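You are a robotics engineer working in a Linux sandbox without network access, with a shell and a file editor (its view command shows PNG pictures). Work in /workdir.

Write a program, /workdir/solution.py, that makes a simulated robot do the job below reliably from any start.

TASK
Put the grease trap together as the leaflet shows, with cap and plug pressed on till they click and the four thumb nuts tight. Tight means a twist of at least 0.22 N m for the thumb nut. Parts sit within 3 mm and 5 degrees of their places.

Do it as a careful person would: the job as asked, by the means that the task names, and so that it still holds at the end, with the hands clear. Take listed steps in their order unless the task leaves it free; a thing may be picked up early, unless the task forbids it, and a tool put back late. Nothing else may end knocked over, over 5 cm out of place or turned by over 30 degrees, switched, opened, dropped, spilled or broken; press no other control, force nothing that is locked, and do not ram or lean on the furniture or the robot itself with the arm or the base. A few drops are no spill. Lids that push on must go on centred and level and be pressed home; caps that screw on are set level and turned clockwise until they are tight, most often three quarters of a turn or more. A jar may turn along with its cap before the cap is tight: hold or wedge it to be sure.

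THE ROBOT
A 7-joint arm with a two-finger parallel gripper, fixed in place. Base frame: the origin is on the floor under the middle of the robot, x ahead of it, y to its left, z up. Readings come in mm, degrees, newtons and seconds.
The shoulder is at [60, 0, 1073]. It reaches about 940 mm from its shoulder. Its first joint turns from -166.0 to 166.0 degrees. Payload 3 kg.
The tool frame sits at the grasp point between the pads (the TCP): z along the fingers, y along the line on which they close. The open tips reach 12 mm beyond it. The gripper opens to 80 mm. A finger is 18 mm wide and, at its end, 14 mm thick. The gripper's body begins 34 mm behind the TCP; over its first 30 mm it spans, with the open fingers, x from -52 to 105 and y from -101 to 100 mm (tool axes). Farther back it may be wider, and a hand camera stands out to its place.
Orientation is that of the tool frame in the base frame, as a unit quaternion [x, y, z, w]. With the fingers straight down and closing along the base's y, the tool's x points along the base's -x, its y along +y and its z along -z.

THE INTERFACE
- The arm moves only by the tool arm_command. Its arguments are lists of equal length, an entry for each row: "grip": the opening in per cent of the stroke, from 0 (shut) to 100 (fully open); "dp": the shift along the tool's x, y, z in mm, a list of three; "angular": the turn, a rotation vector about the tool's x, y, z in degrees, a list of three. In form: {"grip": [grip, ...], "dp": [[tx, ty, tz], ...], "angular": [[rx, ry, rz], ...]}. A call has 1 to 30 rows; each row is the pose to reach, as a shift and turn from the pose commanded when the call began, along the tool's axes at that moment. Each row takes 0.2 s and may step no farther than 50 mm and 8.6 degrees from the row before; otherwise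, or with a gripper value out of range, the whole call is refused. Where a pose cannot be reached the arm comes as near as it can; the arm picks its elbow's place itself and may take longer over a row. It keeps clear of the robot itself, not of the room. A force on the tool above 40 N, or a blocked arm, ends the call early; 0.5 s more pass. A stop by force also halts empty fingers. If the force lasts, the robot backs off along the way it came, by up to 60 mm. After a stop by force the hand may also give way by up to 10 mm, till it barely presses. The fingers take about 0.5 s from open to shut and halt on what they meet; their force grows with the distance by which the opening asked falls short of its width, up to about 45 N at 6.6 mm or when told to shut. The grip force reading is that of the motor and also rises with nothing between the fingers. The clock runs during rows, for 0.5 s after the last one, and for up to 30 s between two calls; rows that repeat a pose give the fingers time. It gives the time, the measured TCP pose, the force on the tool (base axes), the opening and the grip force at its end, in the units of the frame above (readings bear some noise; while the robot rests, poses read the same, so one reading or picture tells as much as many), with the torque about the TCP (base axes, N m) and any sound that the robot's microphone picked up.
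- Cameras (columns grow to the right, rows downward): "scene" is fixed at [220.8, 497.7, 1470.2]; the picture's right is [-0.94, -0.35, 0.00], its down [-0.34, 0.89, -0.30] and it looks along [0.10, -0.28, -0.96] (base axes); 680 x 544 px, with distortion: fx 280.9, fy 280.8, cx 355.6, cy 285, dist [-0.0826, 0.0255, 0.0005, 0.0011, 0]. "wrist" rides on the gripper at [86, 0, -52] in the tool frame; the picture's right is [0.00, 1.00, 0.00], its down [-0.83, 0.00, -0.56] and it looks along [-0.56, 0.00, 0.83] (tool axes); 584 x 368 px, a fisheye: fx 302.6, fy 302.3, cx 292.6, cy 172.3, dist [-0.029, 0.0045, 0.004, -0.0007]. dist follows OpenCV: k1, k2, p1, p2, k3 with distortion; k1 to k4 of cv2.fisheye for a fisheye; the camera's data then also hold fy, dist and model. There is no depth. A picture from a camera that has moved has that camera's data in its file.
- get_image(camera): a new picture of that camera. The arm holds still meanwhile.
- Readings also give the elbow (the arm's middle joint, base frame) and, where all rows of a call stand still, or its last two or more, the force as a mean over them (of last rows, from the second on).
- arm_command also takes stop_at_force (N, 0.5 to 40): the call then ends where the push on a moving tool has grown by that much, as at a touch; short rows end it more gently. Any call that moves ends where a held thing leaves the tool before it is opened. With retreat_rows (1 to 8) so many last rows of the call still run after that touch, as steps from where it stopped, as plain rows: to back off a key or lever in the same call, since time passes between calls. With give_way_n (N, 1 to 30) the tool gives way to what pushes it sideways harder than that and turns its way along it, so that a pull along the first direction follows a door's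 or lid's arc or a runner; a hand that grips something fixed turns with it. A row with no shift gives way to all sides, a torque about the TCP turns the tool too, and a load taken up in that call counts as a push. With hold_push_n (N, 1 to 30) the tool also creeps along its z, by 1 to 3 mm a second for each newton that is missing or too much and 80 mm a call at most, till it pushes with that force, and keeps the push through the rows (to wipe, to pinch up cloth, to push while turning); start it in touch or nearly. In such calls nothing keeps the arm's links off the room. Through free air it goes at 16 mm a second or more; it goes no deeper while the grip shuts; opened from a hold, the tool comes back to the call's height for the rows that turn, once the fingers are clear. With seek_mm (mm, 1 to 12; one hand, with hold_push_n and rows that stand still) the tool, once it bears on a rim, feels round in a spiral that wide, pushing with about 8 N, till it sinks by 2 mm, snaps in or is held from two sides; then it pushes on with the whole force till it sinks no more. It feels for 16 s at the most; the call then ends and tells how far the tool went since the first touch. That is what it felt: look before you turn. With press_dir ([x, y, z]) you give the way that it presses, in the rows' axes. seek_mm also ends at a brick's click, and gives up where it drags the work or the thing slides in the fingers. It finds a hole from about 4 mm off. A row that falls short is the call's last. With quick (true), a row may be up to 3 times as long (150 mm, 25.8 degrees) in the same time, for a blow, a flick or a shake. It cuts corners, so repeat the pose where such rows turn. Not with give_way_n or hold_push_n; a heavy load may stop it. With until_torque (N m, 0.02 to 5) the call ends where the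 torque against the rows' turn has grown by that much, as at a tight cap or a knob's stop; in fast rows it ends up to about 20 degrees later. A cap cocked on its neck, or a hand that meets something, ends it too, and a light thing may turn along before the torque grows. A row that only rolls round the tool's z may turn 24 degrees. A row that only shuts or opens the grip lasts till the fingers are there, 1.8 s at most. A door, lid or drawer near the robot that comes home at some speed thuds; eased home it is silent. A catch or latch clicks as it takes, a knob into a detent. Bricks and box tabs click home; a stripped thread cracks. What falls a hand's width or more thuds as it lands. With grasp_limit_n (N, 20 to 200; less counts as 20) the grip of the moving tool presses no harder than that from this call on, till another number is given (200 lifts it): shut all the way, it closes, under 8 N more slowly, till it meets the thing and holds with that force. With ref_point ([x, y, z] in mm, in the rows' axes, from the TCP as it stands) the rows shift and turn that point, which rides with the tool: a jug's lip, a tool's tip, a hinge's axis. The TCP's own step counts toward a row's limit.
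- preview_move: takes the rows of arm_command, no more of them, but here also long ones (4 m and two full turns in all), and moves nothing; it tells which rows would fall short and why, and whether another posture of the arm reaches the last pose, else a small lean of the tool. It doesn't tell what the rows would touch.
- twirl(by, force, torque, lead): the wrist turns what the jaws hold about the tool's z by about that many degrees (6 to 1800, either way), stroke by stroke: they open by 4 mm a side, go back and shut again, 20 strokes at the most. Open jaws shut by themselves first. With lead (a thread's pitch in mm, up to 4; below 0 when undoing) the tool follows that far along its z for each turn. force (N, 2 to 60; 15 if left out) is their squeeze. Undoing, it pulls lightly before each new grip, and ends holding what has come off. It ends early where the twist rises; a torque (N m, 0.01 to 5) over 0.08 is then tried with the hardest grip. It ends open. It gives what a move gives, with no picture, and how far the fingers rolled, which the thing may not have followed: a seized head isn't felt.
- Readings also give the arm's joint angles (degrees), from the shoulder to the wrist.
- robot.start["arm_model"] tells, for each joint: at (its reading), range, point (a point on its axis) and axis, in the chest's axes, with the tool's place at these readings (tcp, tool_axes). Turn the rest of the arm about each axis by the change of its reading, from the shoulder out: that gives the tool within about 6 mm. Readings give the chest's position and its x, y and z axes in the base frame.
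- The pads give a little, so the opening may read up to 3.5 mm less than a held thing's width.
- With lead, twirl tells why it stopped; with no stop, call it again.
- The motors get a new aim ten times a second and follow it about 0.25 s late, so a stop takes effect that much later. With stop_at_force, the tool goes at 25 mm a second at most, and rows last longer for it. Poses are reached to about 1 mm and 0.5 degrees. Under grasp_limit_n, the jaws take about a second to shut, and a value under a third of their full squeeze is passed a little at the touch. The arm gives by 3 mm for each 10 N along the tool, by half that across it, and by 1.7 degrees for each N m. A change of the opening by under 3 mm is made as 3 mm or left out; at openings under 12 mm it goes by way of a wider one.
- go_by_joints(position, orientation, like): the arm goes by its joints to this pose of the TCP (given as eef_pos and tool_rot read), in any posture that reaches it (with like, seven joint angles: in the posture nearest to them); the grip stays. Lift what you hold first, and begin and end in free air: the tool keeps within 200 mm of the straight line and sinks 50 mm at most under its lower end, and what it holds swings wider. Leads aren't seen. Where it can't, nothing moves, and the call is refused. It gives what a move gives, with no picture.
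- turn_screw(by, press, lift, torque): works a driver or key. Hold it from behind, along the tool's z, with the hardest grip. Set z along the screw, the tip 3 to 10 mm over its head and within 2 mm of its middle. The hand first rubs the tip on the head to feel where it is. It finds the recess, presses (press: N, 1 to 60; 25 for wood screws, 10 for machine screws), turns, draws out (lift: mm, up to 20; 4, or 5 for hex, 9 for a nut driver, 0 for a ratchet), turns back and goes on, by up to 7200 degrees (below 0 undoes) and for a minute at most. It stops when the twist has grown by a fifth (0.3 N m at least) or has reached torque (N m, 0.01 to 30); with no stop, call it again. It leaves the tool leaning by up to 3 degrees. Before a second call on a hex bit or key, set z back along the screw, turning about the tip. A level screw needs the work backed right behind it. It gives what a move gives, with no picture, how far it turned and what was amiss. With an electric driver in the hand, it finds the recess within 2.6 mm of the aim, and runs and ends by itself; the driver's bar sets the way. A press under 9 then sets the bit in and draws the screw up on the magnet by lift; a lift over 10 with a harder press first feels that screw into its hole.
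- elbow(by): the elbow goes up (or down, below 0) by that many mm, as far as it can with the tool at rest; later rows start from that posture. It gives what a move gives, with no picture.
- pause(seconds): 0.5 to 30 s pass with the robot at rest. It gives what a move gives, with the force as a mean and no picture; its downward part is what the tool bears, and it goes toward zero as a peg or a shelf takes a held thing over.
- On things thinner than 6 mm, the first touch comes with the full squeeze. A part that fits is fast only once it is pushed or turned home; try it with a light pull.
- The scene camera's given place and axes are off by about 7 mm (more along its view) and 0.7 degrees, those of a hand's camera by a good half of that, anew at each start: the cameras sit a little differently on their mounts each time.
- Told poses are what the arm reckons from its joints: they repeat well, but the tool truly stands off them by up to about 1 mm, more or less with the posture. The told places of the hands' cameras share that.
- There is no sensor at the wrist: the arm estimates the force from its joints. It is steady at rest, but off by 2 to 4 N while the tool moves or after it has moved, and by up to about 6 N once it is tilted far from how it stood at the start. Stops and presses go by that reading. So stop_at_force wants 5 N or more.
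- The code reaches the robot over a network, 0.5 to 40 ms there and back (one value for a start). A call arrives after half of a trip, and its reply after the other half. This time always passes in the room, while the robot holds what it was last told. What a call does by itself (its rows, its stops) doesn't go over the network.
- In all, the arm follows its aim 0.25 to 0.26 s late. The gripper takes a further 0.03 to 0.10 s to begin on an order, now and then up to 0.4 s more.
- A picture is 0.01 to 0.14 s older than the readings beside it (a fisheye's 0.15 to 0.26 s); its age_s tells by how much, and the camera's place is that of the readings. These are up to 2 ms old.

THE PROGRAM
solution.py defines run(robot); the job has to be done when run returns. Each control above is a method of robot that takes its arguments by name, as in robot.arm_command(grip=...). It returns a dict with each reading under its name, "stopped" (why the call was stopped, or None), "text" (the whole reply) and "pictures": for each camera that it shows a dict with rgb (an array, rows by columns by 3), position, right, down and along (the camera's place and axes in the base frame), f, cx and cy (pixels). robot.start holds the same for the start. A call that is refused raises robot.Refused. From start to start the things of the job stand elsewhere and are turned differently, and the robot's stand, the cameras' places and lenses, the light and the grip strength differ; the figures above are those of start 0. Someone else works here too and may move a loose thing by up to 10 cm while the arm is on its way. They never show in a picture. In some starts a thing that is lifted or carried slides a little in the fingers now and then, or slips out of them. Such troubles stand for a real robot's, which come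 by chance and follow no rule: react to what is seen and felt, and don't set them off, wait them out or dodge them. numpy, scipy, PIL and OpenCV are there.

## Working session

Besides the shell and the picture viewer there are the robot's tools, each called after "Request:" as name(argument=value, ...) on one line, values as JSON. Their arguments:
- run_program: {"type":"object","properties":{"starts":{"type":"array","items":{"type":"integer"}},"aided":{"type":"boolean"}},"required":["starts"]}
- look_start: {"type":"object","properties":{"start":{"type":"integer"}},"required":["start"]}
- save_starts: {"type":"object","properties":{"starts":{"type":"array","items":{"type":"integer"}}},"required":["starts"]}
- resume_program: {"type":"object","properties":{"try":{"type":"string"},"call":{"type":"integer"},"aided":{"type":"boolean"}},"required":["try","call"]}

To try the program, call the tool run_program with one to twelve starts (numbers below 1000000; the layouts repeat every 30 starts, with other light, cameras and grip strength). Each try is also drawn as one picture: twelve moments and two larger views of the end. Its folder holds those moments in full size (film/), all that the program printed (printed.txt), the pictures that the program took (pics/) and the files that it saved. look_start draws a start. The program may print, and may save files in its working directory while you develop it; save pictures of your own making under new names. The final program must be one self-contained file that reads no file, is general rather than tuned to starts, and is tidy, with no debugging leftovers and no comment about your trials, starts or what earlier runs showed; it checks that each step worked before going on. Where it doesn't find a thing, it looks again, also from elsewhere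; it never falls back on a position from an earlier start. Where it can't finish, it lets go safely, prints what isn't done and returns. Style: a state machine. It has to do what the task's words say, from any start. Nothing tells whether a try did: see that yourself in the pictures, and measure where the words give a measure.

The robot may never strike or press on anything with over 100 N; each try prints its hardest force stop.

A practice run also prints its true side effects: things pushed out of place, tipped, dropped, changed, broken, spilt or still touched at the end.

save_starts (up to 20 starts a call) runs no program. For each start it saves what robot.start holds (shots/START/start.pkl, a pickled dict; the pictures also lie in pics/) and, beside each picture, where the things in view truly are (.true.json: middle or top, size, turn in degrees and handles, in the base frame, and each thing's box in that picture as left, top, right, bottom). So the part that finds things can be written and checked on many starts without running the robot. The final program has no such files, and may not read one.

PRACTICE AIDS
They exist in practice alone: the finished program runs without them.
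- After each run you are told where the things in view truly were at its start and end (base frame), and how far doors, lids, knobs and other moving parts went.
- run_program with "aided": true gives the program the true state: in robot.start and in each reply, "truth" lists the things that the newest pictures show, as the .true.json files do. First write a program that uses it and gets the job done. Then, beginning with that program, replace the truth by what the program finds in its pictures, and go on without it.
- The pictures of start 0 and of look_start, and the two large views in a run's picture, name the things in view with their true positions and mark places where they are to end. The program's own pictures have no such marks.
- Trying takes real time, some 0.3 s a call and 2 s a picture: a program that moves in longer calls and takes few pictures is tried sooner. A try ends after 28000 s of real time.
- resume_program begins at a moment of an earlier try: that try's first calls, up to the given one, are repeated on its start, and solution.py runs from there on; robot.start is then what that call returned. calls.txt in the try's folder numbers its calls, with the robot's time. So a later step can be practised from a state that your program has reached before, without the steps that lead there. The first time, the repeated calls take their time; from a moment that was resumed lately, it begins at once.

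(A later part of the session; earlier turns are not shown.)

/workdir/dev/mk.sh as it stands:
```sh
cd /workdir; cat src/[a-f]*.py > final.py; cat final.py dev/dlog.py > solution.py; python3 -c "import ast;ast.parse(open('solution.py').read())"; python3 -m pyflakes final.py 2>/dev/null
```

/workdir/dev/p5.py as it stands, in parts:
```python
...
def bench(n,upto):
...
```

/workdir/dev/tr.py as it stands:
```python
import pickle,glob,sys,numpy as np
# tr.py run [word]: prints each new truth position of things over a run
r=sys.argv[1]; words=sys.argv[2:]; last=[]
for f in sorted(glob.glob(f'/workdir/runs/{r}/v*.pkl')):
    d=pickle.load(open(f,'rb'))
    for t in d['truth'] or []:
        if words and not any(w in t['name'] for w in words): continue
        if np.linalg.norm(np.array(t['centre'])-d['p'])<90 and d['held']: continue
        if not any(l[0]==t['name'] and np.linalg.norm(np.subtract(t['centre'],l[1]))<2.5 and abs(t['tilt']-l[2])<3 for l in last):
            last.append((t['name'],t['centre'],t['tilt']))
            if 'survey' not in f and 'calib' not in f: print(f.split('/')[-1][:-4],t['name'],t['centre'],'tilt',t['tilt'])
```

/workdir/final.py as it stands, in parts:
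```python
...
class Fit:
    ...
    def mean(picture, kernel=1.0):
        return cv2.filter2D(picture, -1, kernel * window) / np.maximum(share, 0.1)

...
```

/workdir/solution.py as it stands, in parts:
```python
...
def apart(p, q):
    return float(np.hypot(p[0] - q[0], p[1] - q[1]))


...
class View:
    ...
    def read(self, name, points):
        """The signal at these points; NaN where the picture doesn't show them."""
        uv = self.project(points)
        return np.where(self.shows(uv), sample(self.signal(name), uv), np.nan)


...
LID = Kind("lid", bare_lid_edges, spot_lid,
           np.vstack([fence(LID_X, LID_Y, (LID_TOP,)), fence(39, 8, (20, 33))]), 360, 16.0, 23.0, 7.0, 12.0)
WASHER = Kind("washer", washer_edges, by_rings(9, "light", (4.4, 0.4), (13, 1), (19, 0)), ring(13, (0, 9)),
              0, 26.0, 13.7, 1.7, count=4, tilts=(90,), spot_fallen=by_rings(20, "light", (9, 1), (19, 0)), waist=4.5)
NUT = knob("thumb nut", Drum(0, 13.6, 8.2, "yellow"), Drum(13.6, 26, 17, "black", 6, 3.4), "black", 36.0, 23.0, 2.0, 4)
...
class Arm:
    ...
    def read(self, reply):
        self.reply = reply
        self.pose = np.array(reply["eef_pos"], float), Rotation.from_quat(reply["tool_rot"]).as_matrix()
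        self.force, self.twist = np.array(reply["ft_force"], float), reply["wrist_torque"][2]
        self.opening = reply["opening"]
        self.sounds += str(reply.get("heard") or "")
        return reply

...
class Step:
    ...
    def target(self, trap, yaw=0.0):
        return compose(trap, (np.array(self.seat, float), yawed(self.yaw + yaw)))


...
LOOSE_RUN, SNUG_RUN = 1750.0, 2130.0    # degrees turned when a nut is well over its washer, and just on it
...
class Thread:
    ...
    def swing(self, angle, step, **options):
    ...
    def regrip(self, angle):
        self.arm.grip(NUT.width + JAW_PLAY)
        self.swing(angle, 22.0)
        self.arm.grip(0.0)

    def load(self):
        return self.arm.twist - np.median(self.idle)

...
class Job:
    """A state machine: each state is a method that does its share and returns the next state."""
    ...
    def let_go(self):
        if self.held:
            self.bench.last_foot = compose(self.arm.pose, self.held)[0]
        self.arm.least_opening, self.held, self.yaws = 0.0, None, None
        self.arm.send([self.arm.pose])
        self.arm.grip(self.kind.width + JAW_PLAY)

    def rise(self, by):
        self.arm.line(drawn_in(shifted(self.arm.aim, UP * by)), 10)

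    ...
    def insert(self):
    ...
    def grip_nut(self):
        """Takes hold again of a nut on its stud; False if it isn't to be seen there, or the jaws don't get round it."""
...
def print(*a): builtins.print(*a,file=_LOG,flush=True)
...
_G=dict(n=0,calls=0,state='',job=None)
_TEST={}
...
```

```bash
cd /workdir && cat > dev/probe_w.py <<'E'

_TEST.update(quick=0)
_TEST.clear()
def _trim(self):
    if self.steps and not _G.get('trimmed'):
        _G['trimmed']=1; self.steps=[s for s in self.steps if s.kind in (LID,WASHER,NUT)]
_go_on=Job.go_on
def _go_on2(self):
    nuts=[s for s in self.bench.done if s.thread]
    if len(nuts)==4 and all(s.thread.turned>SNUG_RUN-10 for s in nuts): return self.experiment
    return _go_on(self)
_go_on2.__name__='go_on'
Job.go_on=_go_on2
def experiment(self):
    a=self.arm; nuts=[s for s in self.bench.done if s.thread]; dead=set(); t0=time.time(); yaw={}
    seats=[s.target(self.bench.trap)[0] for s in nuts]
    def check(tag,i):
        T=self.robot.get_image(camera='scene')['truth']; ny=None
        for t in T:
            k=int(np.argmin([apart(t['centre'],s) for s in seats]))
            if 'lid' in t['name']: yaw['lid']=t['yaw']
            if 'nut' in t['name'] and k==i: ny=t['yaw']
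            if 'washer' in t['name'] and apart(t['centre'],seats[k])<40 and k not in dead:
                if t['centre'][2]>903.5:
                    dead.add(k); m=f"JUMP {tag} nut{nuts[i].seat[:2]} washer{nuts[k].seat[:2]} rel {(yaw.get(k,0)-yaw.get('lid',0))%360:.0f} c{_G['calls']}"
                    builtins.print(m); print(m)
                else: yaw[k]=t['yaw']
        _G['calls']+=1
        print('   X',tag,i,'turned %.1f'%nuts[i].thread.turned,'nutyaw',ny,'load %.2f'%nuts[i].thread.load(),'nW',sum('washer' in t['name'] for t in T))
    def touch(n):
        for _ in range(12):
            if n.angle-n.last<70: n.regrip(n.first); n.swing(n.angle-1,3.0)
            if n.swing(n.angle-60,2.0,until_torque=0.25): return
    count=Counter()
    for phase in 'APBUC':
        for i,step in enumerate(nuts):
            if i in dead: continue
            self.steps=[step]; self.tries.clear(); n=step.thread
            if not self.grip_nut():
                self.let_go(); self.rise(30); continue
            if phase=='U': n.regrip(n.first-70)
            for c in range({'A':7,'P':1,'B':8,'U':1,'C':9}[phase]):
                if i in dead: break
                tag=f'{phase}{c}'; count[phase]+=1
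                if phase=='A':
                    touch(n); check(tag+'in',i)
                    if n.first-n.angle<25: n.regrip(n.first-50)
                    n.swing(n.angle+22,5.0); check(tag+'out',i)
                if phase=='P': touch(n); check(tag+'in',i)
                if phase=='B':
                    n.swing(n.angle-20,5.0); check(tag+'in',i)
                    n.swing(n.angle+19,5.0); check(tag+'out',i)
                if phase=='U': n.swing(n.angle+35,5.0); check(tag+'out',i)
                if phase=='C':
                    if n.angle-n.last<100: n.regrip(n.first-10)
                    n.swing(n.angle-80,5.0,until_torque=0.5); n.swing(n.angle-10,3.0); check(tag+'in',i)
                    if n.first-n.angle<50: n.regrip(n.first-60)
                    n.swing(n.angle+48,5.0); check(tag+'out',i)
            self.let_go(); self.rise(30); check(phase+'left',i)
    builtins.print('cycles',dict(count),'rel',[round((yaw.get(k,0)-yaw.get('lid',0))%360) for k in range(4)],round(time.time()-t0),'r')
    self.steps=[]
    return self.finish
Job.experiment=experiment
E
sh dev/mk.sh; cat dev/probe_w.py >> solution.py; python3 -c "import ast;ast.parse(open('/workdir/solution.py').read())"; python3 -c "
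import sys; sys.path.insert(0,'/workdir'); import os; os.chdir('/tmp'); import solution; print('ok')"
```

```text
ok
```

Request:
run_program(starts=[180,183,185,187,188,190,191,184,196,197,206,209], aided=true)

```text
start 180: the program ran to its end; ended at 2021 s after 1199 calls; force stops 0; side effects: none; picture: runs/040_start180/film.png
truly, at the start (base frame, mm): grease trap middle [511.0, 556.0, 828.0], turned -133.0 degrees; screen plate middle [717.0, 416.0, 817.0], turned -22.0 degrees; weir plate middle [689.0, 345.0, 817.0], turned -22.0 degrees; scum plate middle [703.0, 381.0, 817.0], turned -22.0 degrees; strainer basket middle [568.0, 256.0, 779.0], turned -161.0 degrees; dip pipe middle [394.0, 214.0, 799.0], turned -39.0 degrees; trap lid middle [154.0, 715.0, 756.0], turned -143.0 degrees; nylon washer middle [272.0, 575.0, 744.0], turned 125.0 degrees; nylon washer middle [354.0, 346.0, 744.0], turned 147.0 degrees; nylon washer middle [183.0, 435.0, 744.0], turned 64.0 degrees; nylon washer middle [513.0, 96.0, 744.0], turned -177.0 degrees; pipe cap middle [445.0, 327.0, 753.0], turned 159.0 degrees; sampling plug middle [701.0, 203.0, 752.0], turned 93.0 degrees; thumb nut middle [112.0, 477.0, 753.0], turned 78.0 degrees; thumb nut middle [261.0, 456.0, 753.0], turned 142.0 degrees; thumb nut middle [338.0, 432.0, 753.0], turned -30.0 degrees
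truly, at the end (base frame, mm): grease trap middle [509.0, 553.0, 828.0], turned -130.0 degrees; screen plate middle [717.0, 416.0, 817.0], turned -22.0 degrees; weir plate middle [689.0, 345.0, 817.0], turned -22.0 degrees; scum plate middle [703.0, 381.0, 817.0], turned -22.0 degrees; strainer basket middle [568.0, 256.0, 779.0], turned -161.0 degrees; dip pipe middle [394.0, 214.0, 799.0], turned -39.0 degrees; trap lid middle [510.0, 553.0, 909.0], turned -130.0 degrees; nylon washer middle [533.0, 428.0, 902.0], turned 59.0 degrees; nylon washer middle [637.0, 550.0, 902.0], turned 142.0 degrees; nylon washer middle [486.0, 676.0, 902.0], turned 50.0 degrees; nylon washer middle [384.0, 555.0, 902.0], turned -125.0 degrees; pipe cap middle [445.0, 327.0, 753.0], turned 159.0 degrees; sampling plug middle [701.0, 203.0, 752.0], turned 93.0 degrees; thumb nut middle [486.0, 677.0, 919.0], turned 143.0 degrees; thumb nut middle [636.0, 551.0, 919.0], turned -30.0 degrees; thumb nut middle [383.0, 555.0, 919.0], turned -168.0 degrees
cycles {'A': 28, 'P': 4, 'B': 32, 'U': 4, 'C': 36} rel [180, 189, 272, 5] 3484 r
SUMMARY 5327 r 2021.0 s  left 0

start 183: the program ran to its end; ended at 2045 s after 1157 calls; force stops 0; side effects: none; picture: runs/040_start183/film.png
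truly, at the start (base frame, mm): grease trap middle [546.0, 510.0, 828.0], turned -136.0 degrees; screen plate middle [752.0, 322.0, 817.0], turned -48.0 degrees; weir plate middle [696.0, 271.0, 817.0], turned -48.0 degrees; scum plate middle [724.0, 296.0, 817.0], turned -48.0 degrees; strainer basket middle [594.0, 249.0, 779.0], turned 48.0 degrees; dip pipe middle [636.0, 36.0, 799.0], turned -96.0 degrees; trap lid middle [197.0, 735.0, 756.0], turned -126.0 degrees; nylon washer middle [385.0, 377.0, 744.0], turned 48.0 degrees; nylon washer middle [648.0, 117.0, 744.0], turned 162.0 degrees; nylon washer middle [504.0, 164.0, 744.0], turned 105.0 degrees; nylon washer middle [572.0, 152.0, 744.0], turned 42.0 degrees; pipe cap middle [390.0, 295.0, 753.0], turned 132.0 degrees; sampling plug middle [472.0, 225.0, 752.0], turned -7.0 degrees; thumb nut middle [113.0, 538.0, 753.0], turned -149.0 degrees; thumb nut middle [278.0, 566.0, 753.0], turned -108.0 degrees; thumb nut middle [241.0, 501.0, 753.0], turned 104.0 degrees
truly, at the end (base frame, mm): grease trap middle [544.0, 498.0, 828.0], turned -140.0 degrees; screen plate middle [752.0, 322.0, 817.0], turned -48.0 degrees; weir plate middle [696.0, 271.0, 817.0], turned -48.0 degrees; scum plate middle [724.0, 296.0, 817.0], turned -48.0 degrees; strainer basket middle [594.0, 249.0, 779.0], turned 48.0 degrees; dip pipe middle [636.0, 36.0, 799.0], turned -96.0 degrees; trap lid middle [545.0, 498.0, 909.0], turned -140.0 degrees; nylon washer middle [420.0, 520.0, 902.0], turned 60.0 degrees; nylon washer middle [668.0, 475.0, 902.0], turned 156.0 degrees; nylon washer middle [542.0, 624.0, 902.0], turned 91.0 degrees; nylon washer middle [546.0, 371.0, 902.0], turned 49.0 degrees; pipe cap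 middle [390.0, 295.0, 753.0], turned 132.0 degrees; sampling plug middle [472.0, 225.0, 752.0], turned -7.0 degrees; thumb nut middle [541.0, 624.0, 919.0], turned 18.0 degrees; thumb nut middle [668.0, 475.0, 919.0], turned 60.0 degrees; thumb nut middle [546.0, 371.0, 919.0], turned -96.0 degrees
cycles {'A': 28, 'P': 4, 'B': 32, 'U': 4, 'C': 36} rel [231, 189, 296, 200] 3280 r
SUMMARY 4998 r 2045.0 s  left 0

start 185: the program ran to its end; ended at 2049 s after 1136 calls; force stops 0; side effects: none; picture: runs/040_start185/film.png
truly, at the start (base frame, mm): grease trap middle [504.0, 494.0, 828.0], turned -46.0 degrees; screen plate middle [827.0, 379.0, 817.0], turned -27.0 degrees; weir plate middle [793.0, 311.0, 817.0], turned -27.0 degrees; scum plate middle [810.0, 345.0, 817.0], turned -27.0 degrees; strainer basket middle [672.0, 220.0, 779.0], turned 97.0 degrees; dip pipe middle [589.0, 123.0, 799.0], turned -57.0 degrees; trap lid middle [182.0, 725.0, 756.0], turned -172.0 degrees; nylon washer middle [311.0, 381.0, 744.0], turned -46.0 degrees; nylon washer middle [402.0, 248.0, 744.0], turned -99.0 degrees; nylon washer middle [517.0, 154.0, 744.0], turned 47.0 degrees; nylon washer middle [254.0, 391.0, 744.0], turned -145.0 degrees; pipe cap middle [724.0, 98.0, 753.0], turned -54.0 degrees; sampling plug middle [494.0, 231.0, 752.0], turned 90.0 degrees; thumb nut middle [274.0, 496.0, 753.0], turned 95.0 degrees; thumb nut middle [291.0, 430.0, 753.0], turned 135.0 degrees; thumb nut middle [362.0, 404.0, 753.0], turned -155.0 degrees
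truly, at the end (base frame, mm): grease trap middle [501.0, 490.0, 828.0], turned -48.0 degrees; screen plate middle [827.0, 379.0, 817.0], turned -27.0 degrees; weir plate middle [793.0, 311.0, 817.0], turned -27.0 degrees; scum plate middle [810.0, 345.0, 817.0], turned -27.0 degrees; strainer basket middle [672.0, 220.0, 779.0], turned 97.0 degrees; dip pipe middle [589.0, 123.0, 799.0], turned -57.0 degrees; trap lid middle [500.0, 490.0, 909.0], turned -48.0 degrees; nylon washer middle [627.0, 497.0, 902.0], turned -61.0 degrees; nylon washer middle [519.0, 615.0, 902.0], turned -84.0 degrees; nylon washer middle [375.0, 482.0, 902.0], turned 135.0 degrees; nylon washer middle [483.0, 365.0, 902.0], turned -169.0 degrees; pipe cap middle [724.0, 98.0, 753.0], turned -54.0 degrees; sampling plug middle [494.0, 231.0, 752.0], turned 90.0 degrees; thumb nut middle [627.0, 497.0, 919.0], turned -51.0 degrees; thumb nut middle [519.0, 615.0, 919.0], turned -36.0 degrees; thumb nut middle [483.0, 364.0, 919.0], turned 59.0 degrees
cycles {'A': 28, 'P': 4, 'B': 32, 'U': 4, 'C': 36} rel [324, 239, 347, 183] 3585 r
SUMMARY 5346 r 2049.3 s  left 0

start 187: the program ran to its end; ended at 1999 s after 1134 calls; force stops 0; side effects: none; picture: runs/040_start187/film.png
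truly, at the start (base frame, mm): grease trap middle [371.0, 558.0, 828.0], turned -46.0 degrees; screen plate middle [721.0, 473.0, 817.0], turned -44.0 degrees; weir plate middle [669.0, 418.0, 817.0], turned -44.0 degrees; scum plate middle [695.0, 446.0, 817.0], turned -44.0 degrees; strainer basket middle [544.0, 347.0, 779.0], turned 25.0 degrees; dip pipe middle [453.0, 168.0, 799.0], turned -27.0 degrees; trap lid middle [104.0, 756.0, 756.0], turned -124.0 degrees; nylon washer middle [217.0, 503.0, 744.0], turned 34.0 degrees; nylon washer middle [562.0, 143.0, 744.0], turned -34.0 degrees; nylon washer middle [418.0, 312.0, 744.0], turned 86.0 degrees; nylon washer middle [182.0, 433.0, 744.0], turned 7.0 degrees; pipe cap middle [676.0, 257.0, 753.0], turned 119.0 degrees; sampling plug middle [282.0, 432.0, 752.0], turned -41.0 degrees; thumb nut middle [323.0, 365.0, 753.0], turned 50.0 degrees; thumb nut middle [116.0, 521.0, 753.0], turned 160.0 degrees; thumb nut middle [462.0, 263.0, 753.0], turned -98.0 degrees
truly, at the end (base frame, mm): grease trap middle [370.0, 556.0, 828.0], turned -45.0 degrees; screen plate middle [721.0, 473.0, 817.0], turned -44.0 degrees; weir plate middle [669.0, 418.0, 817.0], turned -44.0 degrees; scum plate middle [695.0, 446.0, 817.0], turned -44.0 degrees; strainer basket middle [544.0, 347.0, 779.0], turned 25.0 degrees; dip pipe middle [453.0, 168.0, 799.0], turned -27.0 degrees; trap lid middle [369.0, 556.0, 909.0], turned -45.0 degrees; nylon washer middle [244.0, 544.0, 902.0], turned 74.0 degrees; nylon washer middle [356.0, 430.0, 902.0], turned 7.0 degrees; nylon washer middle [496.0, 568.0, 902.0], turned 98.0 degrees; nylon washer middle [383.0, 681.0, 902.0], turned 2.0 degrees; pipe cap middle [676.0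, 257.0, 753.0], turned 119.0 degrees; thumb nut middle [244.0, 543.0, 919.0], turned -81.0 degrees; thumb nut middle [357.0, 430.0, 919.0], turned -34.0 degrees; thumb nut middle [496.0, 568.0, 919.0], turned 129.0 degrees; thumb nut middle [383.0, 681.0, 919.0], turned 66.0 degrees
cycles {'A': 28, 'P': 4, 'B': 32, 'U': 4, 'C': 36} rel [47, 52, 143, 119] 3343 r
SUMMARY 4923 r 1999.0 s  left 0

start 188: the program ran to its end; ended at 1969 s after 1121 calls; force stops 0; side effects: none; picture: runs/040_start188/film.png
truly, at the start (base frame, mm): grease trap middle [358.0, 563.0, 828.0], turned -46.0 degrees; screen plate middle [681.0, 439.0, 817.0], turned -18.0 degrees; weir plate middle [657.0, 366.0, 817.0], turned -18.0 degrees; scum plate middle [669.0, 403.0, 817.0], turned -18.0 degrees; strainer basket middle [513.0, 346.0, 779.0], turned 44.0 degrees; dip pipe middle [439.0, 161.0, 799.0], turned -25.0 degrees; trap lid middle [93.0, 768.0, 756.0], turned -124.0 degrees; nylon washer middle [176.0, 530.0, 744.0], turned -93.0 degrees; nylon washer middle [313.0, 297.0, 744.0], turned -159.0 degrees; nylon washer middle [502.0, 208.0, 744.0], turned 113.0 degrees; nylon washer middle [567.0, 236.0, 744.0], turned -74.0 degrees; pipe cap middle [546.0, 158.0, 753.0], turned -31.0 degrees; sampling plug middle [460.0, 290.0, 752.0], turned -142.0 degrees; thumb nut middle [108.0, 511.0, 753.0], turned -113.0 degrees; thumb nut middle [-20.0, 597.0, 753.0], turned -54.0 degrees; thumb nut middle [186.0, 444.0, 753.0], turned 151.0 degrees
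truly, at the end (base frame, mm): grease trap middle [357.0, 561.0, 828.0], turned -46.0 degrees; weir plate middle [657.0, 366.0, 817.0], turned -18.0 degrees; scum plate middle [669.0, 403.0, 817.0], turned -18.0 degrees; strainer basket middle [506.0, 375.0, 779.0], turned 44.0 degrees; dip pipe middle [439.0, 161.0, 799.0], turned -25.0 degrees; trap lid middle [356.0, 561.0, 909.0], turned -46.0 degrees; nylon washer middle [231.0, 552.0, 902.0], turned -68.0 degrees; nylon washer middle [341.0, 435.0, 902.0], turned 104.0 degrees; pipe cap middle [546.0, 158.0, 753.0], turned -31.0 degrees; sampling plug middle [460.0, 290.0, 752.0], turned -142.0 degrees; thumb nut middle [341.0, 435.0, 919.0], turned -35.0 degrees; thumb nut middle [231.0, 551.0, 919.0], turned 115.0 degrees
cycles {'A': 28, 'P': 4, 'B': 32, 'U': 4, 'C': 36} rel [262, 150, 82, 338] 3247 r
SUMMARY 4866 r 1968.7 s  left 0

start 190: the program ran to its end; ended at 1297 s after 542 calls; force stops 0; side effects: trap washer on the floor; picture: runs/040_start190/film.png
truly, at the start (base frame, mm): grease trap middle [549.0, 516.0, 828.0], turned -45.0 degrees; screen plate middle [858.0, 389.0, 817.0], turned -17.0 degrees; weir plate middle [836.0, 316.0, 817.0], turned -17.0 degrees; scum plate middle [847.0, 353.0, 817.0], turned -17.0 degrees; strainer basket middle [700.0, 281.0, 779.0], turned 39.0 degrees; dip pipe middle [638.0, 172.0, 799.0], turned 167.0 degrees; trap lid middle [229.0, 731.0, 756.0], turned -119.0 degrees; nylon washer middle [618.0, 258.0, 744.0], turned -144.0 degrees; nylon washer middle [630.0, 96.0, 744.0], turned 132.0 degrees; nylon washer middle [404.0, 334.0, 744.0], turned -81.0 degrees; nylon washer middle [454.0, 399.0, 744.0], turned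 179.0 degrees; pipe cap middle [534.0, 214.0, 753.0], turned -82.0 degrees; sampling plug middle [770.0, 170.0, 752.0], turned 163.0 degrees; thumb nut middle [347.0, 476.0, 753.0], turned 61.0 degrees; thumb nut middle [273.0, 512.0, 753.0], turned -174.0 degrees; thumb nut middle [404.0, 431.0, 753.0], turned -12.0 degrees
truly, at the end (base frame, mm): grease trap middle [549.0, 517.0, 828.0], turned -45.0 degrees; screen plate middle [858.0, 389.0, 817.0], turned -17.0 degrees; weir plate middle [836.0, 316.0, 817.0], turned -17.0 degrees; scum plate middle [847.0, 352.0, 817.0], turned -17.0 degrees; strainer basket middle [700.0, 281.0, 779.0], turned 39.0 degrees; dip pipe middle [638.0, 172.0, 799.0], turned 167.0 degrees; trap lid middle [549.0, 517.0, 909.0], turned -44.0 degrees; nylon washer middle [424.0, 503.0, 902.0], turned -129.0 degrees; nylon washer middle [40.0, 600.0, 12.0], turned 70.0 degrees; nylon washer middle [561.0, 642.0, 902.0], turned -73.0 degrees; nylon washer middle [674.0, 530.0, 902.0], turned -166.0 degrees; pipe cap middle [534.0, 214.0, 753.0], turned -82.0 degrees; sampling plug middle [770.0, 170.0, 752.0], turned 163.0 degrees; thumb nut middle [347.0, 476.0, 753.0], turned 61.0 degrees; thumb nut middle [561.0, 643.0, 920.0], turned -91.0 degrees; thumb nut middle [404.0, 431.0, 753.0], turned -12.0 degrees
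SUMMARY 1490 r 1296.5 s step_back:thumb retake:washer search:washer search:washer back_off:washer back_off:washer back_off:washer STUCK:Stuck('30 attempts to find it have failed') step_back:thumb retake:washer STUCK:Stuck('30 attempts to find it have failed') step_back:thumb retake:washer STUCK:Stuck('30 attempts to find it have failed') left 5

start 191: the program ran to its end; ended at 1976 s after 1106 calls; force stops 0; side effects: none; picture: runs/040_start191/film.png
truly, at the start (base frame, mm): grease trap middle [368.0, 559.0, 828.0], turned -45.0 degrees; screen plate middle [703.0, 485.0, 817.0], turned -54.0 degrees; weir plate middle [641.0, 440.0, 817.0], turned -54.0 degrees; scum plate middle [672.0, 462.0, 817.0], turned -54.0 degrees; strainer basket middle [541.0, 357.0, 779.0], turned 67.0 degrees; dip pipe middle [514.0, 164.0, 799.0], turned 40.0 degrees; trap lid middle [44.0, 778.0, 756.0], turned 84.0 degrees; nylon washer middle [62.0, 511.0, 744.0], turned 131.0 degrees; nylon washer middle [251.0, 369.0, 744.0], turned -129.0 degrees; nylon washer middle [288.0, 410.0, 744.0], turned 143.0 degrees; nylon washer middle [675.0, 298.0, 744.0], turned 141.0 degrees; pipe cap middle [388.0, 253.0, 753.0], turned 145.0 degrees; sampling plug middle [478.0, 258.0, 752.0], turned 117.0 degrees; thumb nut middle [103.0, 548.0, 753.0], turned 135.0 degrees; thumb nut middle [145.0, 508.0, 753.0], turned -167.0 degrees; thumb nut middle [218.0, 471.0, 753.0], turned 144.0 degrees
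truly, at the end (base frame, mm): grease trap middle [366.0, 559.0, 828.0], turned -44.0 degrees; screen plate middle [703.0, 485.0, 817.0], turned -54.0 degrees; weir plate middle [641.0, 440.0, 817.0], turned -54.0 degrees; scum plate middle [672.0, 462.0, 817.0], turned -54.0 degrees; strainer basket middle [541.0, 357.0, 779.0], turned 67.0 degrees; dip pipe middle [514.0, 164.0, 799.0], turned 40.0 degrees; trap lid middle [365.0, 558.0, 909.0], turned -44.0 degrees; nylon washer middle [355.0, 432.0, 902.0], turned 117.0 degrees; nylon washer middle [377.0, 684.0, 902.0], turned -130.0 degrees; nylon washer middle [240.0, 544.0, 902.0], turned 167.0 degrees; nylon washer middle [491.0, 573.0, 902.0], turned 88.0 degrees; pipe cap middle [388.0, 253.0, 753.0], turned 145.0 degrees; sampling plug middle [478.0, 258.0, 752.0], turned 117.0 degrees; thumb nut middle [355.0, 432.0, 919.0], turned -22.0 degrees; thumb nut middle [377.0, 685.0, 919.0], turned 110.0 degrees; thumb nut middle [492.0, 573.0, 919.0], turned -2.0 degrees
cycles {'A': 28, 'P': 4, 'B': 32, 'U': 4, 'C': 36} rel [274, 161, 132, 211] 3441 r
SUMMARY 5234 r 1976.2 s  left 0

start 184: the program ran to its end; ended at 1765 s after 1020 calls; force stops 0; side effects: none; picture: runs/040_start184/film.png
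truly, at the start (base frame, mm): grease trap middle [352.0, 644.0, 828.0], turned -45.0 degrees; screen plate middle [681.0, 507.0, 817.0], turned -16.0 degrees; weir plate middle [660.0, 434.0, 817.0], turned -16.0 degrees; scum plate middle [670.0, 470.0, 817.0], turned -16.0 degrees; strainer basket middle [495.0, 370.0, 779.0], turned 148.0 degrees; dip pipe middle [637.0, 275.0, 799.0], turned -125.0 degrees; trap lid middle [19.0, 797.0, 756.0], turned -37.0 degrees; nylon washer middle [201.0, 531.0, 744.0], turned -136.0 degrees; nylon washer middle [310.0, 387.0, 744.0], turned -51.0 degrees; nylon washer middle [138.0, 625.0, 744.0], turned -75.0 degrees; nylon washer middle [279.0, 510.0, 744.0], turned 114.0 degrees; pipe cap middle [527.0, 225.0, 753.0], turned -178.0 degrees; sampling plug middle [333.0, 318.0, 752.0], turned -174.0 degrees; thumb nut middle [209.0, 848.0, 753.0], turned -121.0 degrees; thumb nut middle [126.0, 552.0, 753.0], turned 109.0 degrees; thumb nut middle [312.0, 458.0, 753.0], turned -60.0 degrees
truly, at the end (base frame, mm): grease trap middle [351.0, 645.0, 828.0], turned -44.0 degrees; screen plate middle [681.0, 507.0, 817.0], turned -16.0 degrees; weir plate middle [660.0, 434.0, 817.0], turned -16.0 degrees; scum plate middle [670.0, 470.0, 817.0], turned -16.0 degrees; strainer basket middle [495.0, 370.0, 779.0], turned 148.0 degrees; dip pipe middle [637.0, 275.0, 799.0], turned -125.0 degrees; trap lid middle [351.0, 646.0, 909.0], turned -44.0 degrees; nylon washer middle [340.0, 519.0, 902.0], turned -130.0 degrees; nylon washer middle [363.0, 771.0, 901.0], turned -71.0 degrees; nylon washer middle [477.0, 659.0, 902.0], turned -62.0 degrees; nylon washer middle [220.0, 639.0, 907.0], turned 122.0 degrees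; pipe cap middle [527.0, 225.0, 753.0], turned -178.0 degrees; sampling plug middle [333.0, 318.0, 752.0], turned -174.0 degrees; thumb nut middle [225.0, 631.0, 919.0], turned -17.0 degrees; thumb nut middle [363.0, 771.0, 919.0], turned 155.0 degrees; thumb nut middle [477.0, 658.0, 919.0], turned 107.0 degrees
JUMP A3in nut(np.float64(-80.0), np.float64(98.0)) washer(np.float64(-80.0), np.float64(-98.0)) rel 176 c508
cycles {'A': 21, 'P': 3, 'B': 24, 'U': 3, 'C': 27} rel [333, 274, 342, 175] 2386 r
SUMMARY 4189 r 1765.1 s set_down:thumb left 0

start 196: the program ran to its end; ended at 1937 s after 734 calls; force stops 0; side effects: none; picture: runs/040_start196/film.png
truly, at the start (base frame, mm): grease trap middle [530.0, 460.0, 828.0], turned -45.0 degrees; screen plate middle [819.0, 332.0, 817.0], turned -59.0 degrees; weir plate middle [754.0, 293.0, 817.0], turned -59.0 degrees; scum plate middle [787.0, 313.0, 817.0], turned -59.0 degrees; strainer basket middle [744.0, 123.0, 779.0], turned -151.0 degrees; dip pipe middle [448.0, 222.0, 799.0], turned -147.0 degrees; trap lid middle [206.0, 688.0, 756.0], turned -138.0 degrees; nylon washer middle [430.0, 345.0, 744.0], turned 25.0 degrees; nylon washer middle [607.0, 211.0, 744.0], turned 132.0 degrees; nylon washer middle [501.0, 285.0, 744.0], turned -138.0 degrees; nylon washer middle [558.0, 196.0, 744.0], turned 153.0 degrees; pipe cap middle [649.0, 264.0, 753.0], turned 166.0 degrees; sampling plug middle [572.0, 115.0, 752.0], turned 152.0 degrees; thumb nut middle [245.0, 449.0, 753.0], turned -23.0 degrees; thumb nut middle [321.0, 459.0, 753.0], turned 38.0 degrees; thumb nut middle [339.0, 357.0, 753.0], turned -97.0 degrees
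truly, at the end (base frame, mm): grease trap middle [530.0, 460.0, 828.0], turned -45.0 degrees; screen plate middle [819.0, 332.0, 817.0], turned -59.0 degrees; weir plate middle [754.0, 293.0, 817.0], turned -59.0 degrees; scum plate middle [787.0, 313.0, 817.0], turned -59.0 degrees; strainer basket middle [744.0, 123.0, 779.0], turned -151.0 degrees; dip pipe middle [448.0, 222.0, 799.0], turned -147.0 degrees; trap lid middle [530.0, 459.0, 909.0], turned -45.0 degrees; nylon washer middle [542.0, 585.0, 902.0], turned 30.0 degrees; nylon washer middle [405.0, 447.0, 902.0], turned 89.0 degrees; nylon washer middle [501.0, 285.0, 744.0], turned -138.0 degrees; nylon washer middle [656.0, 472.0, 902.0], turned 156.0 degrees; pipe cap middle [649.0, 264.0, 753.0], turned 166.0 degrees; sampling plug middle [572.0, 115.0, 752.0], turned 152.0 degrees; thumb nut middle [656.0, 473.0, 920.0], turned 168.0 degrees; thumb nut middle [404.0, 447.0, 920.0], turned -63.0 degrees; thumb nut middle [543.0, 586.0, 920.0], turned 32.0 degrees
SUMMARY 2241 r 1936.6 s back_off:washer back_off:washer back_off:washer back_off:washer back_off:washer search:washer back_off:washer search:washer back_off:washer back_off:washer back_off:washer STUCK:Stuck('30 attempts to find it have failed') lost:thumb back_off:thumb lost:thumb set_down:thumb set_down:thumb set_down:thumb set_down:thumb lost:thumb step_back:thumb retake:washer STUCK:Stuck('30 attempts to find it have failed') step_back:thumb retake:washer STUCK:Stuck('30 attempts to find it have failed') left 5

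start 197: the program ran to its end; ended at 2079 s after 1157 calls; force stops 0; side effects: none; picture: runs/040_start197/film.png
truly, at the start (base frame, mm): grease trap middle [437.0, 478.0, 828.0], turned -46.0 degrees; screen plate middle [772.0, 338.0, 817.0], turned -68.0 degrees; weir plate middle [702.0, 309.0, 817.0], turned -68.0 degrees; scum plate middle [737.0, 323.0, 817.0], turned -68.0 degrees; strainer basket middle [645.0, 173.0, 779.0], turned 33.0 degrees; dip pipe middle [408.0, 260.0, 799.0], turned 160.0 degrees; trap lid middle [75.0, 720.0, 756.0], turned 49.0 degrees; nylon washer middle [359.0, 341.0, 744.0], turned -119.0 degrees; nylon washer middle [564.0, 89.0, 744.0], turned 122.0 degrees; nylon washer middle [337.0, 247.0, 744.0], turned -124.0 degrees; nylon washer middle [588.0, 295.0, 744.0], turned 67.0 degrees; pipe cap middle [507.0, 147.0, 753.0], turned 107.0 degrees; sampling plug middle [460.0, 227.0, 752.0], turned 129.0 degrees; thumb nut middle [173.0, 462.0, 753.0], turned 107.0 degrees; thumb nut middle [223.0, 422.0, 753.0], turned 40.0 degrees; thumb nut middle [295.0, 395.0, 753.0], turned -23.0 degrees
truly, at the end (base frame, mm): grease trap middle [437.0, 477.0, 828.0], turned -45.0 degrees; screen plate middle [772.0, 338.0, 817.0], turned -68.0 degrees; weir plate middle [702.0, 309.0, 817.0], turned -68.0 degrees; scum plate middle [737.0, 323.0, 817.0], turned -68.0 degrees; strainer basket middle [648.0, 169.0, 779.0], turned 33.0 degrees; dip pipe middle [408.0, 260.0, 799.0], turned 160.0 degrees; trap lid middle [438.0, 477.0, 909.0], turned -45.0 degrees; nylon washer middle [312.0, 464.0, 902.0], turned -110.0 degrees; nylon washer middle [451.0, 602.0, 901.0], turned 174.0 degrees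; nylon washer middle [425.0, 351.0, 901.0], turned -124.0 degrees; nylon washer middle [563.0, 490.0, 901.0], turned 2.0 degrees; pipe cap middle [507.0, 147.0, 753.0], turned 107.0 degrees; thumb nut middle [425.0, 351.0, 919.0], turned -142.0 degrees; thumb nut middle [563.0, 490.0, 919.0], turned -143.0 degrees; thumb nut middle [311.0, 464.0, 919.0], turned -150.0 degrees; thumb nut middle [450.0, 603.0, 919.0], turned -17.0 degrees
cycles {'A': 28, 'P': 4, 'B': 32, 'U': 4, 'C': 36} rel [219, 281, 47, 295] 3305 r
SUMMARY 5105 r 2079.4 s back_off:washer left 0

start 206: the program ran to its end; ended at 2072 s after 1154 calls; force stops 0; side effects: none; picture: runs/040_start206/film.png
truly, at the start (base frame, mm): grease trap middle [372.0, 541.0, 828.0], turned -47.0 degrees; screen plate middle [631.0, 403.0, 817.0], turned -35.0 degrees; weir plate middle [587.0, 341.0, 817.0], turned -35.0 degrees; scum plate middle [609.0, 372.0, 817.0], turned -35.0 degrees; strainer basket middle [516.0, 265.0, 779.0], turned 44.0 degrees; dip pipe middle [549.0, 116.0, 799.0], turned -99.0 degrees; trap lid middle [60.0, 689.0, 756.0], turned 47.0 degrees; nylon washer middle [683.0, 194.0, 744.0], turned -150.0 degrees; nylon washer middle [317.0, 382.0, 744.0], turned 173.0 degrees; nylon washer middle [171.0, 404.0, 744.0], turned 28.0 degrees; pipe cap middle [476.0, 153.0, 753.0], turned -117.0 degrees; sampling plug middle [411.0, 230.0, 752.0], turned 142.0 degrees; thumb nut middle [108.0, 484.0, 753.0], turned -7.0 degrees; thumb nut middle [232.0, 423.0, 753.0], turned 109.0 degrees; thumb nut middle [195.0, 503.0, 753.0], turned -53.0 degrees; thumb nut middle [375.0, 311.0, 753.0], turned -80.0 degrees
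truly, at the end (base frame, mm): grease trap middle [362.0, 538.0, 828.0], turned -48.0 degrees; screen plate middle [631.0, 403.0, 817.0], turned -35.0 degrees; weir plate middle [587.0, 341.0, 817.0], turned -35.0 degrees; scum plate middle [609.0, 372.0, 817.0], turned -35.0 degrees; strainer basket middle [516.0, 265.0, 779.0], turned 44.0 degrees; dip pipe middle [549.0, 116.0, 799.0], turned -99.0 degrees; trap lid middle [361.0, 538.0, 909.0], turned -48.0 degrees; nylon washer middle [342.0, 413.0, 902.0], turned -40.0 degrees; nylon washer middle [487.0, 544.0, 902.0], turned -178.0 degrees; nylon washer middle [380.0, 663.0, 902.0], turned 26.0 degrees; nylon washer middle [235.0, 532.0, 902.0], turned -127.0 degrees; pipe cap middle [476.0, 153.0, 753.0], turned -117.0 degrees; sampling plug middle [411.0, 230.0, 752.0], turned 142.0 degrees; thumb nut middle [381.0, 663.0, 919.0], turned 116.0 degrees; thumb nut middle [342.0, 413.0, 919.0], turned -41.0 degrees; thumb nut middle [235.0, 532.0, 919.0], turned -176.0 degrees
cycles {'A': 28, 'P': 4, 'B': 32, 'U': 4, 'C': 36} rel [74, 8, 230, 281] 3593 r
SUMMARY 5428 r 2072.4 s back_off:washer left 0

start 209: the program ran to its end; ended at 1759 s after 967 calls; force stops 0; side effects: none; picture: runs/040_start209/film.png
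truly, at the start (base frame, mm): grease trap middle [707.0, 102.0, 828.0], turned -90.0 degrees; screen plate middle [809.0, -163.0, 817.0], turned -91.0 degrees; weir plate middle [733.0, -163.0, 817.0], turned -91.0 degrees; scum plate middle [771.0, -163.0, 817.0], turned -91.0 degrees; strainer basket middle [607.0, -204.0, 779.0], turned -17.0 degrees; dip pipe middle [662.0, -348.0, 799.0], turned 14.0 degrees; trap lid middle [635.0, 490.0, 756.0], turned -11.0 degrees; nylon washer middle [614.0, 318.0, 744.0], turned 17.0 degrees; nylon washer middle [487.0, -9.0, 744.0], turned -96.0 degrees; nylon washer middle [529.0, 44.0, 744.0], turned 153.0 degrees; nylon washer middle [487.0, 106.0, 744.0], turned 178.0 degrees; pipe cap middle [489.0, -251.0, 753.0], turned -84.0 degrees; sampling plug middle [505.0, -175.0, 752.0], turned 87.0 degrees; thumb nut middle [491.0, 310.0, 753.0], turned -28.0 degrees; thumb nut middle [530.0, 211.0, 753.0], turned -152.0 degrees; thumb nut middle [552.0, 117.0, 753.0], turned -69.0 degrees
truly, at the end (base frame, mm): grease trap middle [708.0, 105.0, 828.0], turned -89.0 degrees; screen plate middle [809.0, -163.0, 817.0], turned -91.0 degrees; weir plate middle [733.0, -163.0, 817.0], turned -91.0 degrees; scum plate middle [771.0, -163.0, 817.0], turned -91.0 degrees; strainer basket middle [607.0, -204.0, 779.0], turned -17.0 degrees; dip pipe middle [662.0, -348.0, 799.0], turned 14.0 degrees; trap lid middle [708.0, 106.0, 909.0], turned -89.0 degrees; nylon washer middle [605.0, 194.0, 907.0], turned 72.0 degrees; nylon washer middle [807.0, 27.0, 902.0], turned -73.0 degrees; nylon washer middle [611.0, 24.0, 902.0], turned 151.0 degrees; nylon washer middle [804.0, 187.0, 902.0], turned 172.0 degrees; pipe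 cap middle [489.0, -251.0, 753.0], turned -84.0 degrees; sampling plug middle [505.0, -175.0, 752.0], turned 87.0 degrees; thumb nut middle [804.0, 186.0, 919.0], turned 152.0 degrees; thumb nut middle [611.0, 23.0, 919.0], turned 43.0 degrees; thumb nut middle [608.0, 183.0, 919.0], turned 146.0 degrees
JUMP A1in nut(np.float64(-80.0), np.float64(98.0)) washer(np.float64(-80.0), np.float64(-98.0)) rel 176 c430
cycles {'A': 21, 'P': 3, 'B': 24, 'U': 3, 'C': 27} rel [261, 240, 16, 175] 2313 r
SUMMARY 3904 r 1758.6 s  left 0
```

```bash
cd /workdir; python3 dev/tr.py 040_start190 washer nut | head -12; grep "^\[" runs/040_start190/log.txt | sed -n 25,50p | cut -c1-150; python3 - <<'E'
import pickle,glob,numpy as np
for f in sorted(glob.glob('runs/040_start190/v*.pkl'))[28:46]:
    d=pickle.load(open(f,'rb'))
    print(' ',f.split('/')[-1][:-4],[([int(c) for c in t['centre']],int(t['yaw'])) for t in d['truth'] if ('washer' in t['name'] or 'lid' in t['name']) and t['centre'][2]>800])
E
```

```text
v022_check nylon washer [561.0, 641.0, 902.0] tilt 0
v027_check nylon washer [537.0, 390.0, 902.0] tilt 0
v032_check nylon washer [675.0, 529.0, 902.0] tilt 0
v037_check nylon washer [424.0, 503.0, 902.0] tilt 0
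v042_check nylon washer [40.0, 600.0, 12.0] tilt 90
v042_check thumb nut [561.0, 643.0, 920.0] tilt 0
[219s c105 276r] check washer sounds 
[220s c107 278r] go_on washer 
[220s c107 278r] find washer 
[229s c111 297r] approach washer at [454.7 397.7 740. ] tilt 0 pitch 12 roll 0 off 0 slant 1 swerve 0 aside False spin -20 room 4
[246s c114 306r] take washer 
[257s c118 315r] bring washer held [ 3.9  0.  14.6] open 24.8 F [ 1.4 -1.7 -0.2]
[261s c121 320r] insert washer 
[268s c124 335r] release washer over -0.0 F [ 0.3 -0.8  0.4] xy [-0.4 -1.6]
[270s c127 339r] check washer sounds 
[272s c129 341r] go_on washer 
[272s c129 341r] find washer 
[279s c133 363r] approach washer at [618.5 257.1 740. ] tilt 0 pitch 8 roll 0 off 0 slant 0 swerve 0 aside False spin 30 room -1
[297s c136 373r] take washer 
[308s c140 383r] bring washer held [ 2.8  0.  14. ] open 25.2 F [ 0.3 -1.  -1.2]
[312s c143 388r] insert washer 
[317s c145 400r] release washer over -0.2 F [-4.6 -3.7  3.3] xy [-0.9  0.5]
[320s c148 406r] check washer sounds 
[322s c150 408r] go_on thumb nut 
[322s c150 408r] find thumb nut 
[330s c154 418r] approach thumb nut at [273.8 511.7 740. ] tilt 0 pitch 12 roll 0 off 0 slant 0 swerve 0 aside False spin 10 room 12
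[343s c157 426r] take thumb nut 
[354s c161 437r] bring thumb nut held [ 4.4  0.  23.4] open 34.2 F [ 2.2 -0.6 -2.8]
[359s c164 443r] insert thumb nut 
[361s c165 448r] screw thumb nut over 7.1 F [-1.  -0.9  3.9] xy [0.6 0.2]
[456s c218 695r] release thumb nut over 1.5 F [-2.3 -3.6 -1.2] xy [-0.1 -1.4]
[459s c221 700r] check thumb nut sounds thudthud, thud
  v029_find [([549, 516, 909], -45), ([537, 390, 902], 131), ([561, 641, 902], -85)]
  v030_approach [([549, 516, 909], -45), ([537, 390, 902], 131), ([561, 641, 902], -85)]
  v031_bring [([549, 516, 909], -45), ([537, 390, 902], 131), ([561, 641, 902], -85), ([676, 529, 940], -156)]
  v032_check [([549, 516, 909], -45), ([537, 390, 902], 131), ([561, 641, 902], -85), ([675, 529, 902], -158)]
  v033_find [([549, 516, 909], -45), ([537, 390, 902], 131), ([561, 641, 902], -85), ([675, 529, 902], -158)]
  v034_find [([549, 516, 909], -45), ([537, 390, 902], 131), ([561, 641, 902], -85), ([675, 529, 902], -158)]
  v035_approach [([549, 516, 909], -45), ([537, 390, 902], 131), ([561, 641, 902], -85), ([675, 529, 902], -158)]
  v036_bring [([549, 516, 909], -45), ([424, 503, 939], -135), ([537, 390, 902], 131), ([561, 641, 902], -85), ([675, 529, 902], -158)]
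  v037_check [([549, 516, 909], -45), ([424, 503, 902], -135), ([537, 390, 902], 131), ([561, 641, 902], -85), ([675, 529, 902], -158)]
  v038_find [([549, 516, 909], -45), ([424, 503, 902], -135), ([537, 390, 902], 131), ([561, 641, 902], -85), ([675, 529, 902], -158)]
  v039_find [([549, 516, 909], -45), ([424, 503, 902], -135), ([537, 390, 902], 131), ([561, 641, 902], -85), ([675, 529, 902], -158)]
  v040_approach [([549, 516, 909], -45), ([424, 503, 902], -135), ([537, 390, 902], 131), ([561, 641, 902], -85), ([675, 529, 902], -158)]
  v041_bring [([549, 516, 909], -45), ([424, 503, 902], -135), ([537, 390, 902], 131), ([561, 641, 902], -85), ([675, 529, 902], -158)]
  v042_check [([549, 517, 909], -44), ([424, 503, 902], -129), ([561, 642, 902], -73), ([674, 530, 902], -166)]
  v043_find [([549, 517, 909], -44), ([424, 503, 902], -129), ([561, 642, 902], -73), ([674, 530, 902], -166)]
  v044_find [([549, 517, 909], -44), ([424, 503, 902], -129), ([561, 642, 902], -73), ([674, 530, 902], -166)]
  v045_approach [([549, 517, 909], -44), ([424, 503, 902], -129), ([561, 642, 902], -73), ([674, 530, 902], -166)]
  v046_bring [([549, 517, 909], -44), ([424, 503, 902], -129), ([561, 642, 902], -73), ([674, 530, 902], -166)]
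```

```bash
cd /workdir && cat > dev/wheld.py <<'E'
import pickle,glob,numpy as np
from scipy.spatial.transform import Rotation as R
rows=[]
for r in sorted(glob.glob('runs/03[39]*')+glob.glob('runs/040*')+glob.glob('runs/027*')):
    prev=None
    for f in sorted(glob.glob(r+'/v*_approach.pkl')+glob.glob(r+'/v*_bring.pkl')):
        d=pickle.load(open(f,'rb'))
        if d['kind']!='washer' or not d.get('truth'): continue
        ax=R.from_quat(d['quat']).as_matrix(); h=np.degrees(np.arctan2(ax[1,1],ax[0,1]))
        W=[t for t in d['truth'] if 'washer' in t['name'] and np.linalg.norm(np.array(t['centre'])-d['p'])<(80 if 'approach' in f else 25)]
        if not W: continue
        w=min(W,key=lambda t:np.linalg.norm(np.array(t['centre'])-d['p'])); rel=(w['yaw']-h)%360
        if 'approach' in f: prev=rel
        elif prev is not None: rows.append((prev,rel,d['opening'])); prev=None
a=np.array(rows); np.save('tmp/wheld.npy',a); print(len(a))
ch=(a[:,1]-a[:,0]+180)%360-180; print('change',np.percentile(ch,[2,10,25,50,75,90,98]).round(1))
for N in range(5,33):
    z=np.exp(1j*N*np.radians(a[:,1])); z0=np.exp(1j*N*np.radians(a[:,0]))
    print(N,'held %.2f at %.1f'%(abs(z.mean()),np.degrees(np.angle(z.mean()))/N),'before %.2f'%abs(z0.mean()),'change corr %.2f'%abs((z0*np.clip(ch,-15,15)).mean()),'open corr %.3f'%abs((z*(a[:,2]-a[:,2].mean())).mean()))
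E
python3 dev/wheld.py
```

```text
188
change [-1.2 -0.7 -0.4 -0.1  0.3  0.7  1. ]
5 held 0.10 at -0.8 before 0.09 change corr 0.13 open corr 0.069
6 held 0.05 at -24.3 before 0.07 change corr 0.17 open corr 0.040
7 held 0.03 at 5.5 before 0.03 change corr 0.05 open corr 0.026
8 held 0.07 at 13.8 before 0.05 change corr 0.16 open corr 0.038
9 held 0.04 at -7.6 before 0.04 change corr 0.08 open corr 0.036
10 held 0.11 at -12.1 before 0.09 change corr 0.24 open corr 0.286
11 held 0.11 at -9.2 before 0.10 change corr 0.07 open corr 0.075
12 held 0.14 at 6.8 before 0.12 change corr 0.05 open corr 0.028
13 held 0.06 at -13.7 before 0.09 change corr 0.15 open corr 0.050
14 held 0.11 at -8.0 before 0.12 change corr 0.06 open corr 0.029
15 held 0.14 at -3.4 before 0.15 change corr 0.08 open corr 0.018
16 held 0.07 at 2.2 before 0.11 change corr 0.08 open corr 0.016
17 held 0.04 at 10.1 before 0.05 change corr 0.08 open corr 0.025
18 held 0.06 at 9.8 before 0.09 change corr 0.06 open corr 0.060
19 held 0.02 at -0.3 before 0.01 change corr 0.08 open corr 0.019
20 held 0.15 at -1.3 before 0.11 change corr 0.20 open corr 0.078
21 held 0.13 at -0.8 before 0.12 change corr 0.14 open corr 0.042
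22 held 0.02 at 0.3 before 0.02 change corr 0.10 open corr 0.064
23 held 0.12 at 3.8 before 0.14 change corr 0.03 open corr 0.014
24 held 0.10 at 3.8 before 0.09 change corr 0.11 open corr 0.055
25 held 0.06 at 6.7 before 0.05 change corr 0.08 open corr 0.071
26 held 0.12 at -2.8 before 0.12 change corr 0.09 open corr 0.052
27 held 0.08 at -0.7 before 0.05 change corr 0.13 open corr 0.029
28 held 0.11 at 4.1 before 0.09 change corr 0.05 open corr 0.055
29 held 0.05 at -0.7 before 0.06 change corr 0.07 open corr 0.028
30 held 0.11 at -4.3 before 0.10 change corr 0.17 open corr 0.033
31 held 0.05 at -3.0 before 0.07 change corr 0.13 open corr 0.007
32 held 0.15 at 4.5 before 0.16 change corr 0.06 open corr 0.011
```

```bash
cd /workdir && ls tmp | head -80; python3 - <<'E'
import numpy as np
a=np.load('tmp/wheld.npy'); ph=a[:,1]%36
for lo in range(0,36,2):
    m=(ph>=lo)&(ph<lo+2); print(lo,m.sum(),np.sort(a[m,2]))
E
```

```text
a.png
b.png
c_old.py
e.py
fallen.pk
lay.png
m0.png
m12.png
m18.png
m6.png
o.txt
o1.txt
p1a.txt
p1b.txt
p1c.txt
s136.py
solution_023.py
src_020
src_023
src_027
src_032
src_033
sv.py
t.py
t130.py
wheld.npy
x9.pkl
0 9 [24.8 24.8 24.8 24.8 24.8 24.9 25.  25.  25. ]
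2 6 [24.8 24.9 25.  25.  25.  25.1]
4 11 [24.8 24.8 24.8 24.8 24.8 24.8 25.  25.  25.1 25.1 25.1]
6 7 [24.6 24.6 24.7 24.8 24.8 25.  25. ]
8 6 [24.4 24.4 24.6 24.6 24.6 24.8]
10 3 [24.1 24.2 24.5]
12 15 [24.1 24.2 24.2 24.3 24.3 24.3 24.3 24.3 24.3 24.4 24.4 24.5 24.5 24.6
 24.6]
14 7 [24.  24.  24.1 24.2 24.2 24.2 24.2]
16 19 [23.9 23.9 23.9 23.9 24.  24.  24.  24.  24.  24.1 24.1 24.1 24.1 24.2
 24.2 24.2 24.2 24.2 24.2]
18 14 [23.8 23.9 23.9 24.  24.  24.  24.  24.  24.1 24.1 24.1 24.1 24.2 24.2]
20 15 [23.9 24.  24.  24.  24.  24.1 24.1 24.1 24.2 24.2 24.2 24.2 24.3 24.3
 24.3]
22 11 [24.1 24.1 24.1 24.1 24.1 24.2 24.4 24.5 24.5 24.5 24.5]
24 4 [24.3 24.4 24.4 24.6]
26 11 [24.3 24.4 24.4 24.5 24.6 24.6 24.7 24.7 24.8 24.8 24.8]
28 8 [24.5 24.8 24.8 24.8 24.8 24.9 25.  25. ]
30 13 [24.6 24.6 24.8 24.8 24.8 24.8 24.8 24.9 24.9 24.9 25.  25.  25.2]
32 21 [24.8 24.8 24.8 24.8 25.  25.  25.  25.  25.1 25.1 25.1 25.1 25.1 25.2
 25.2 25.2 25.2 25.2 25.2 25.2 25.2]
34 8 [24.8 24.9 25.1 25.1 25.2 25.2 25.2 25.2]
```

```bash
cd /workdir && ls runs/002_start1 runs/002_start1/pics | head -50; ls runs/004_start0/pics | head -30; ls *.png */*.png 2>/dev/null | head -20; cat start0/pics/000_scene.json | head -c 600; ls shots | head -3; python3 - <<'E'
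import json,glob
for f in glob.glob('/workdir/shots/0/pics/*true.json')[:1]:
    for t in json.load(open(f)):
        if 'leaflet' in str(t): print(t)
E
```

```text
runs/002_start1:
pics

runs/002_start1/pics:
000_scene.json
000_scene.png
000_wrist.json
000_wrist.png
000_scene.json
000_scene.png
000_wrist.json
000_wrist.png
003_wrist.json
003_wrist.png
tmp/a.png
tmp/b.png
tmp/lay.png
tmp/m0.png
tmp/m12.png
tmp/m18.png
tmp/m6.png
{"position": [220.8, 497.7, 1470.2], "right": [-0.9365, -0.3508, 0.0], "down": [-0.335, 0.8944, -0.2964], "along": [0.104, -0.2775, -0.9551], "f": 280.9, "cx": 355.6, "cy": 285.0, "fy": 280.8, "dist": [-0.0826, 0.0255, 0.0005, 0.0011, 0], "model": "radial", "age_s": 0.12}0
1
10
```

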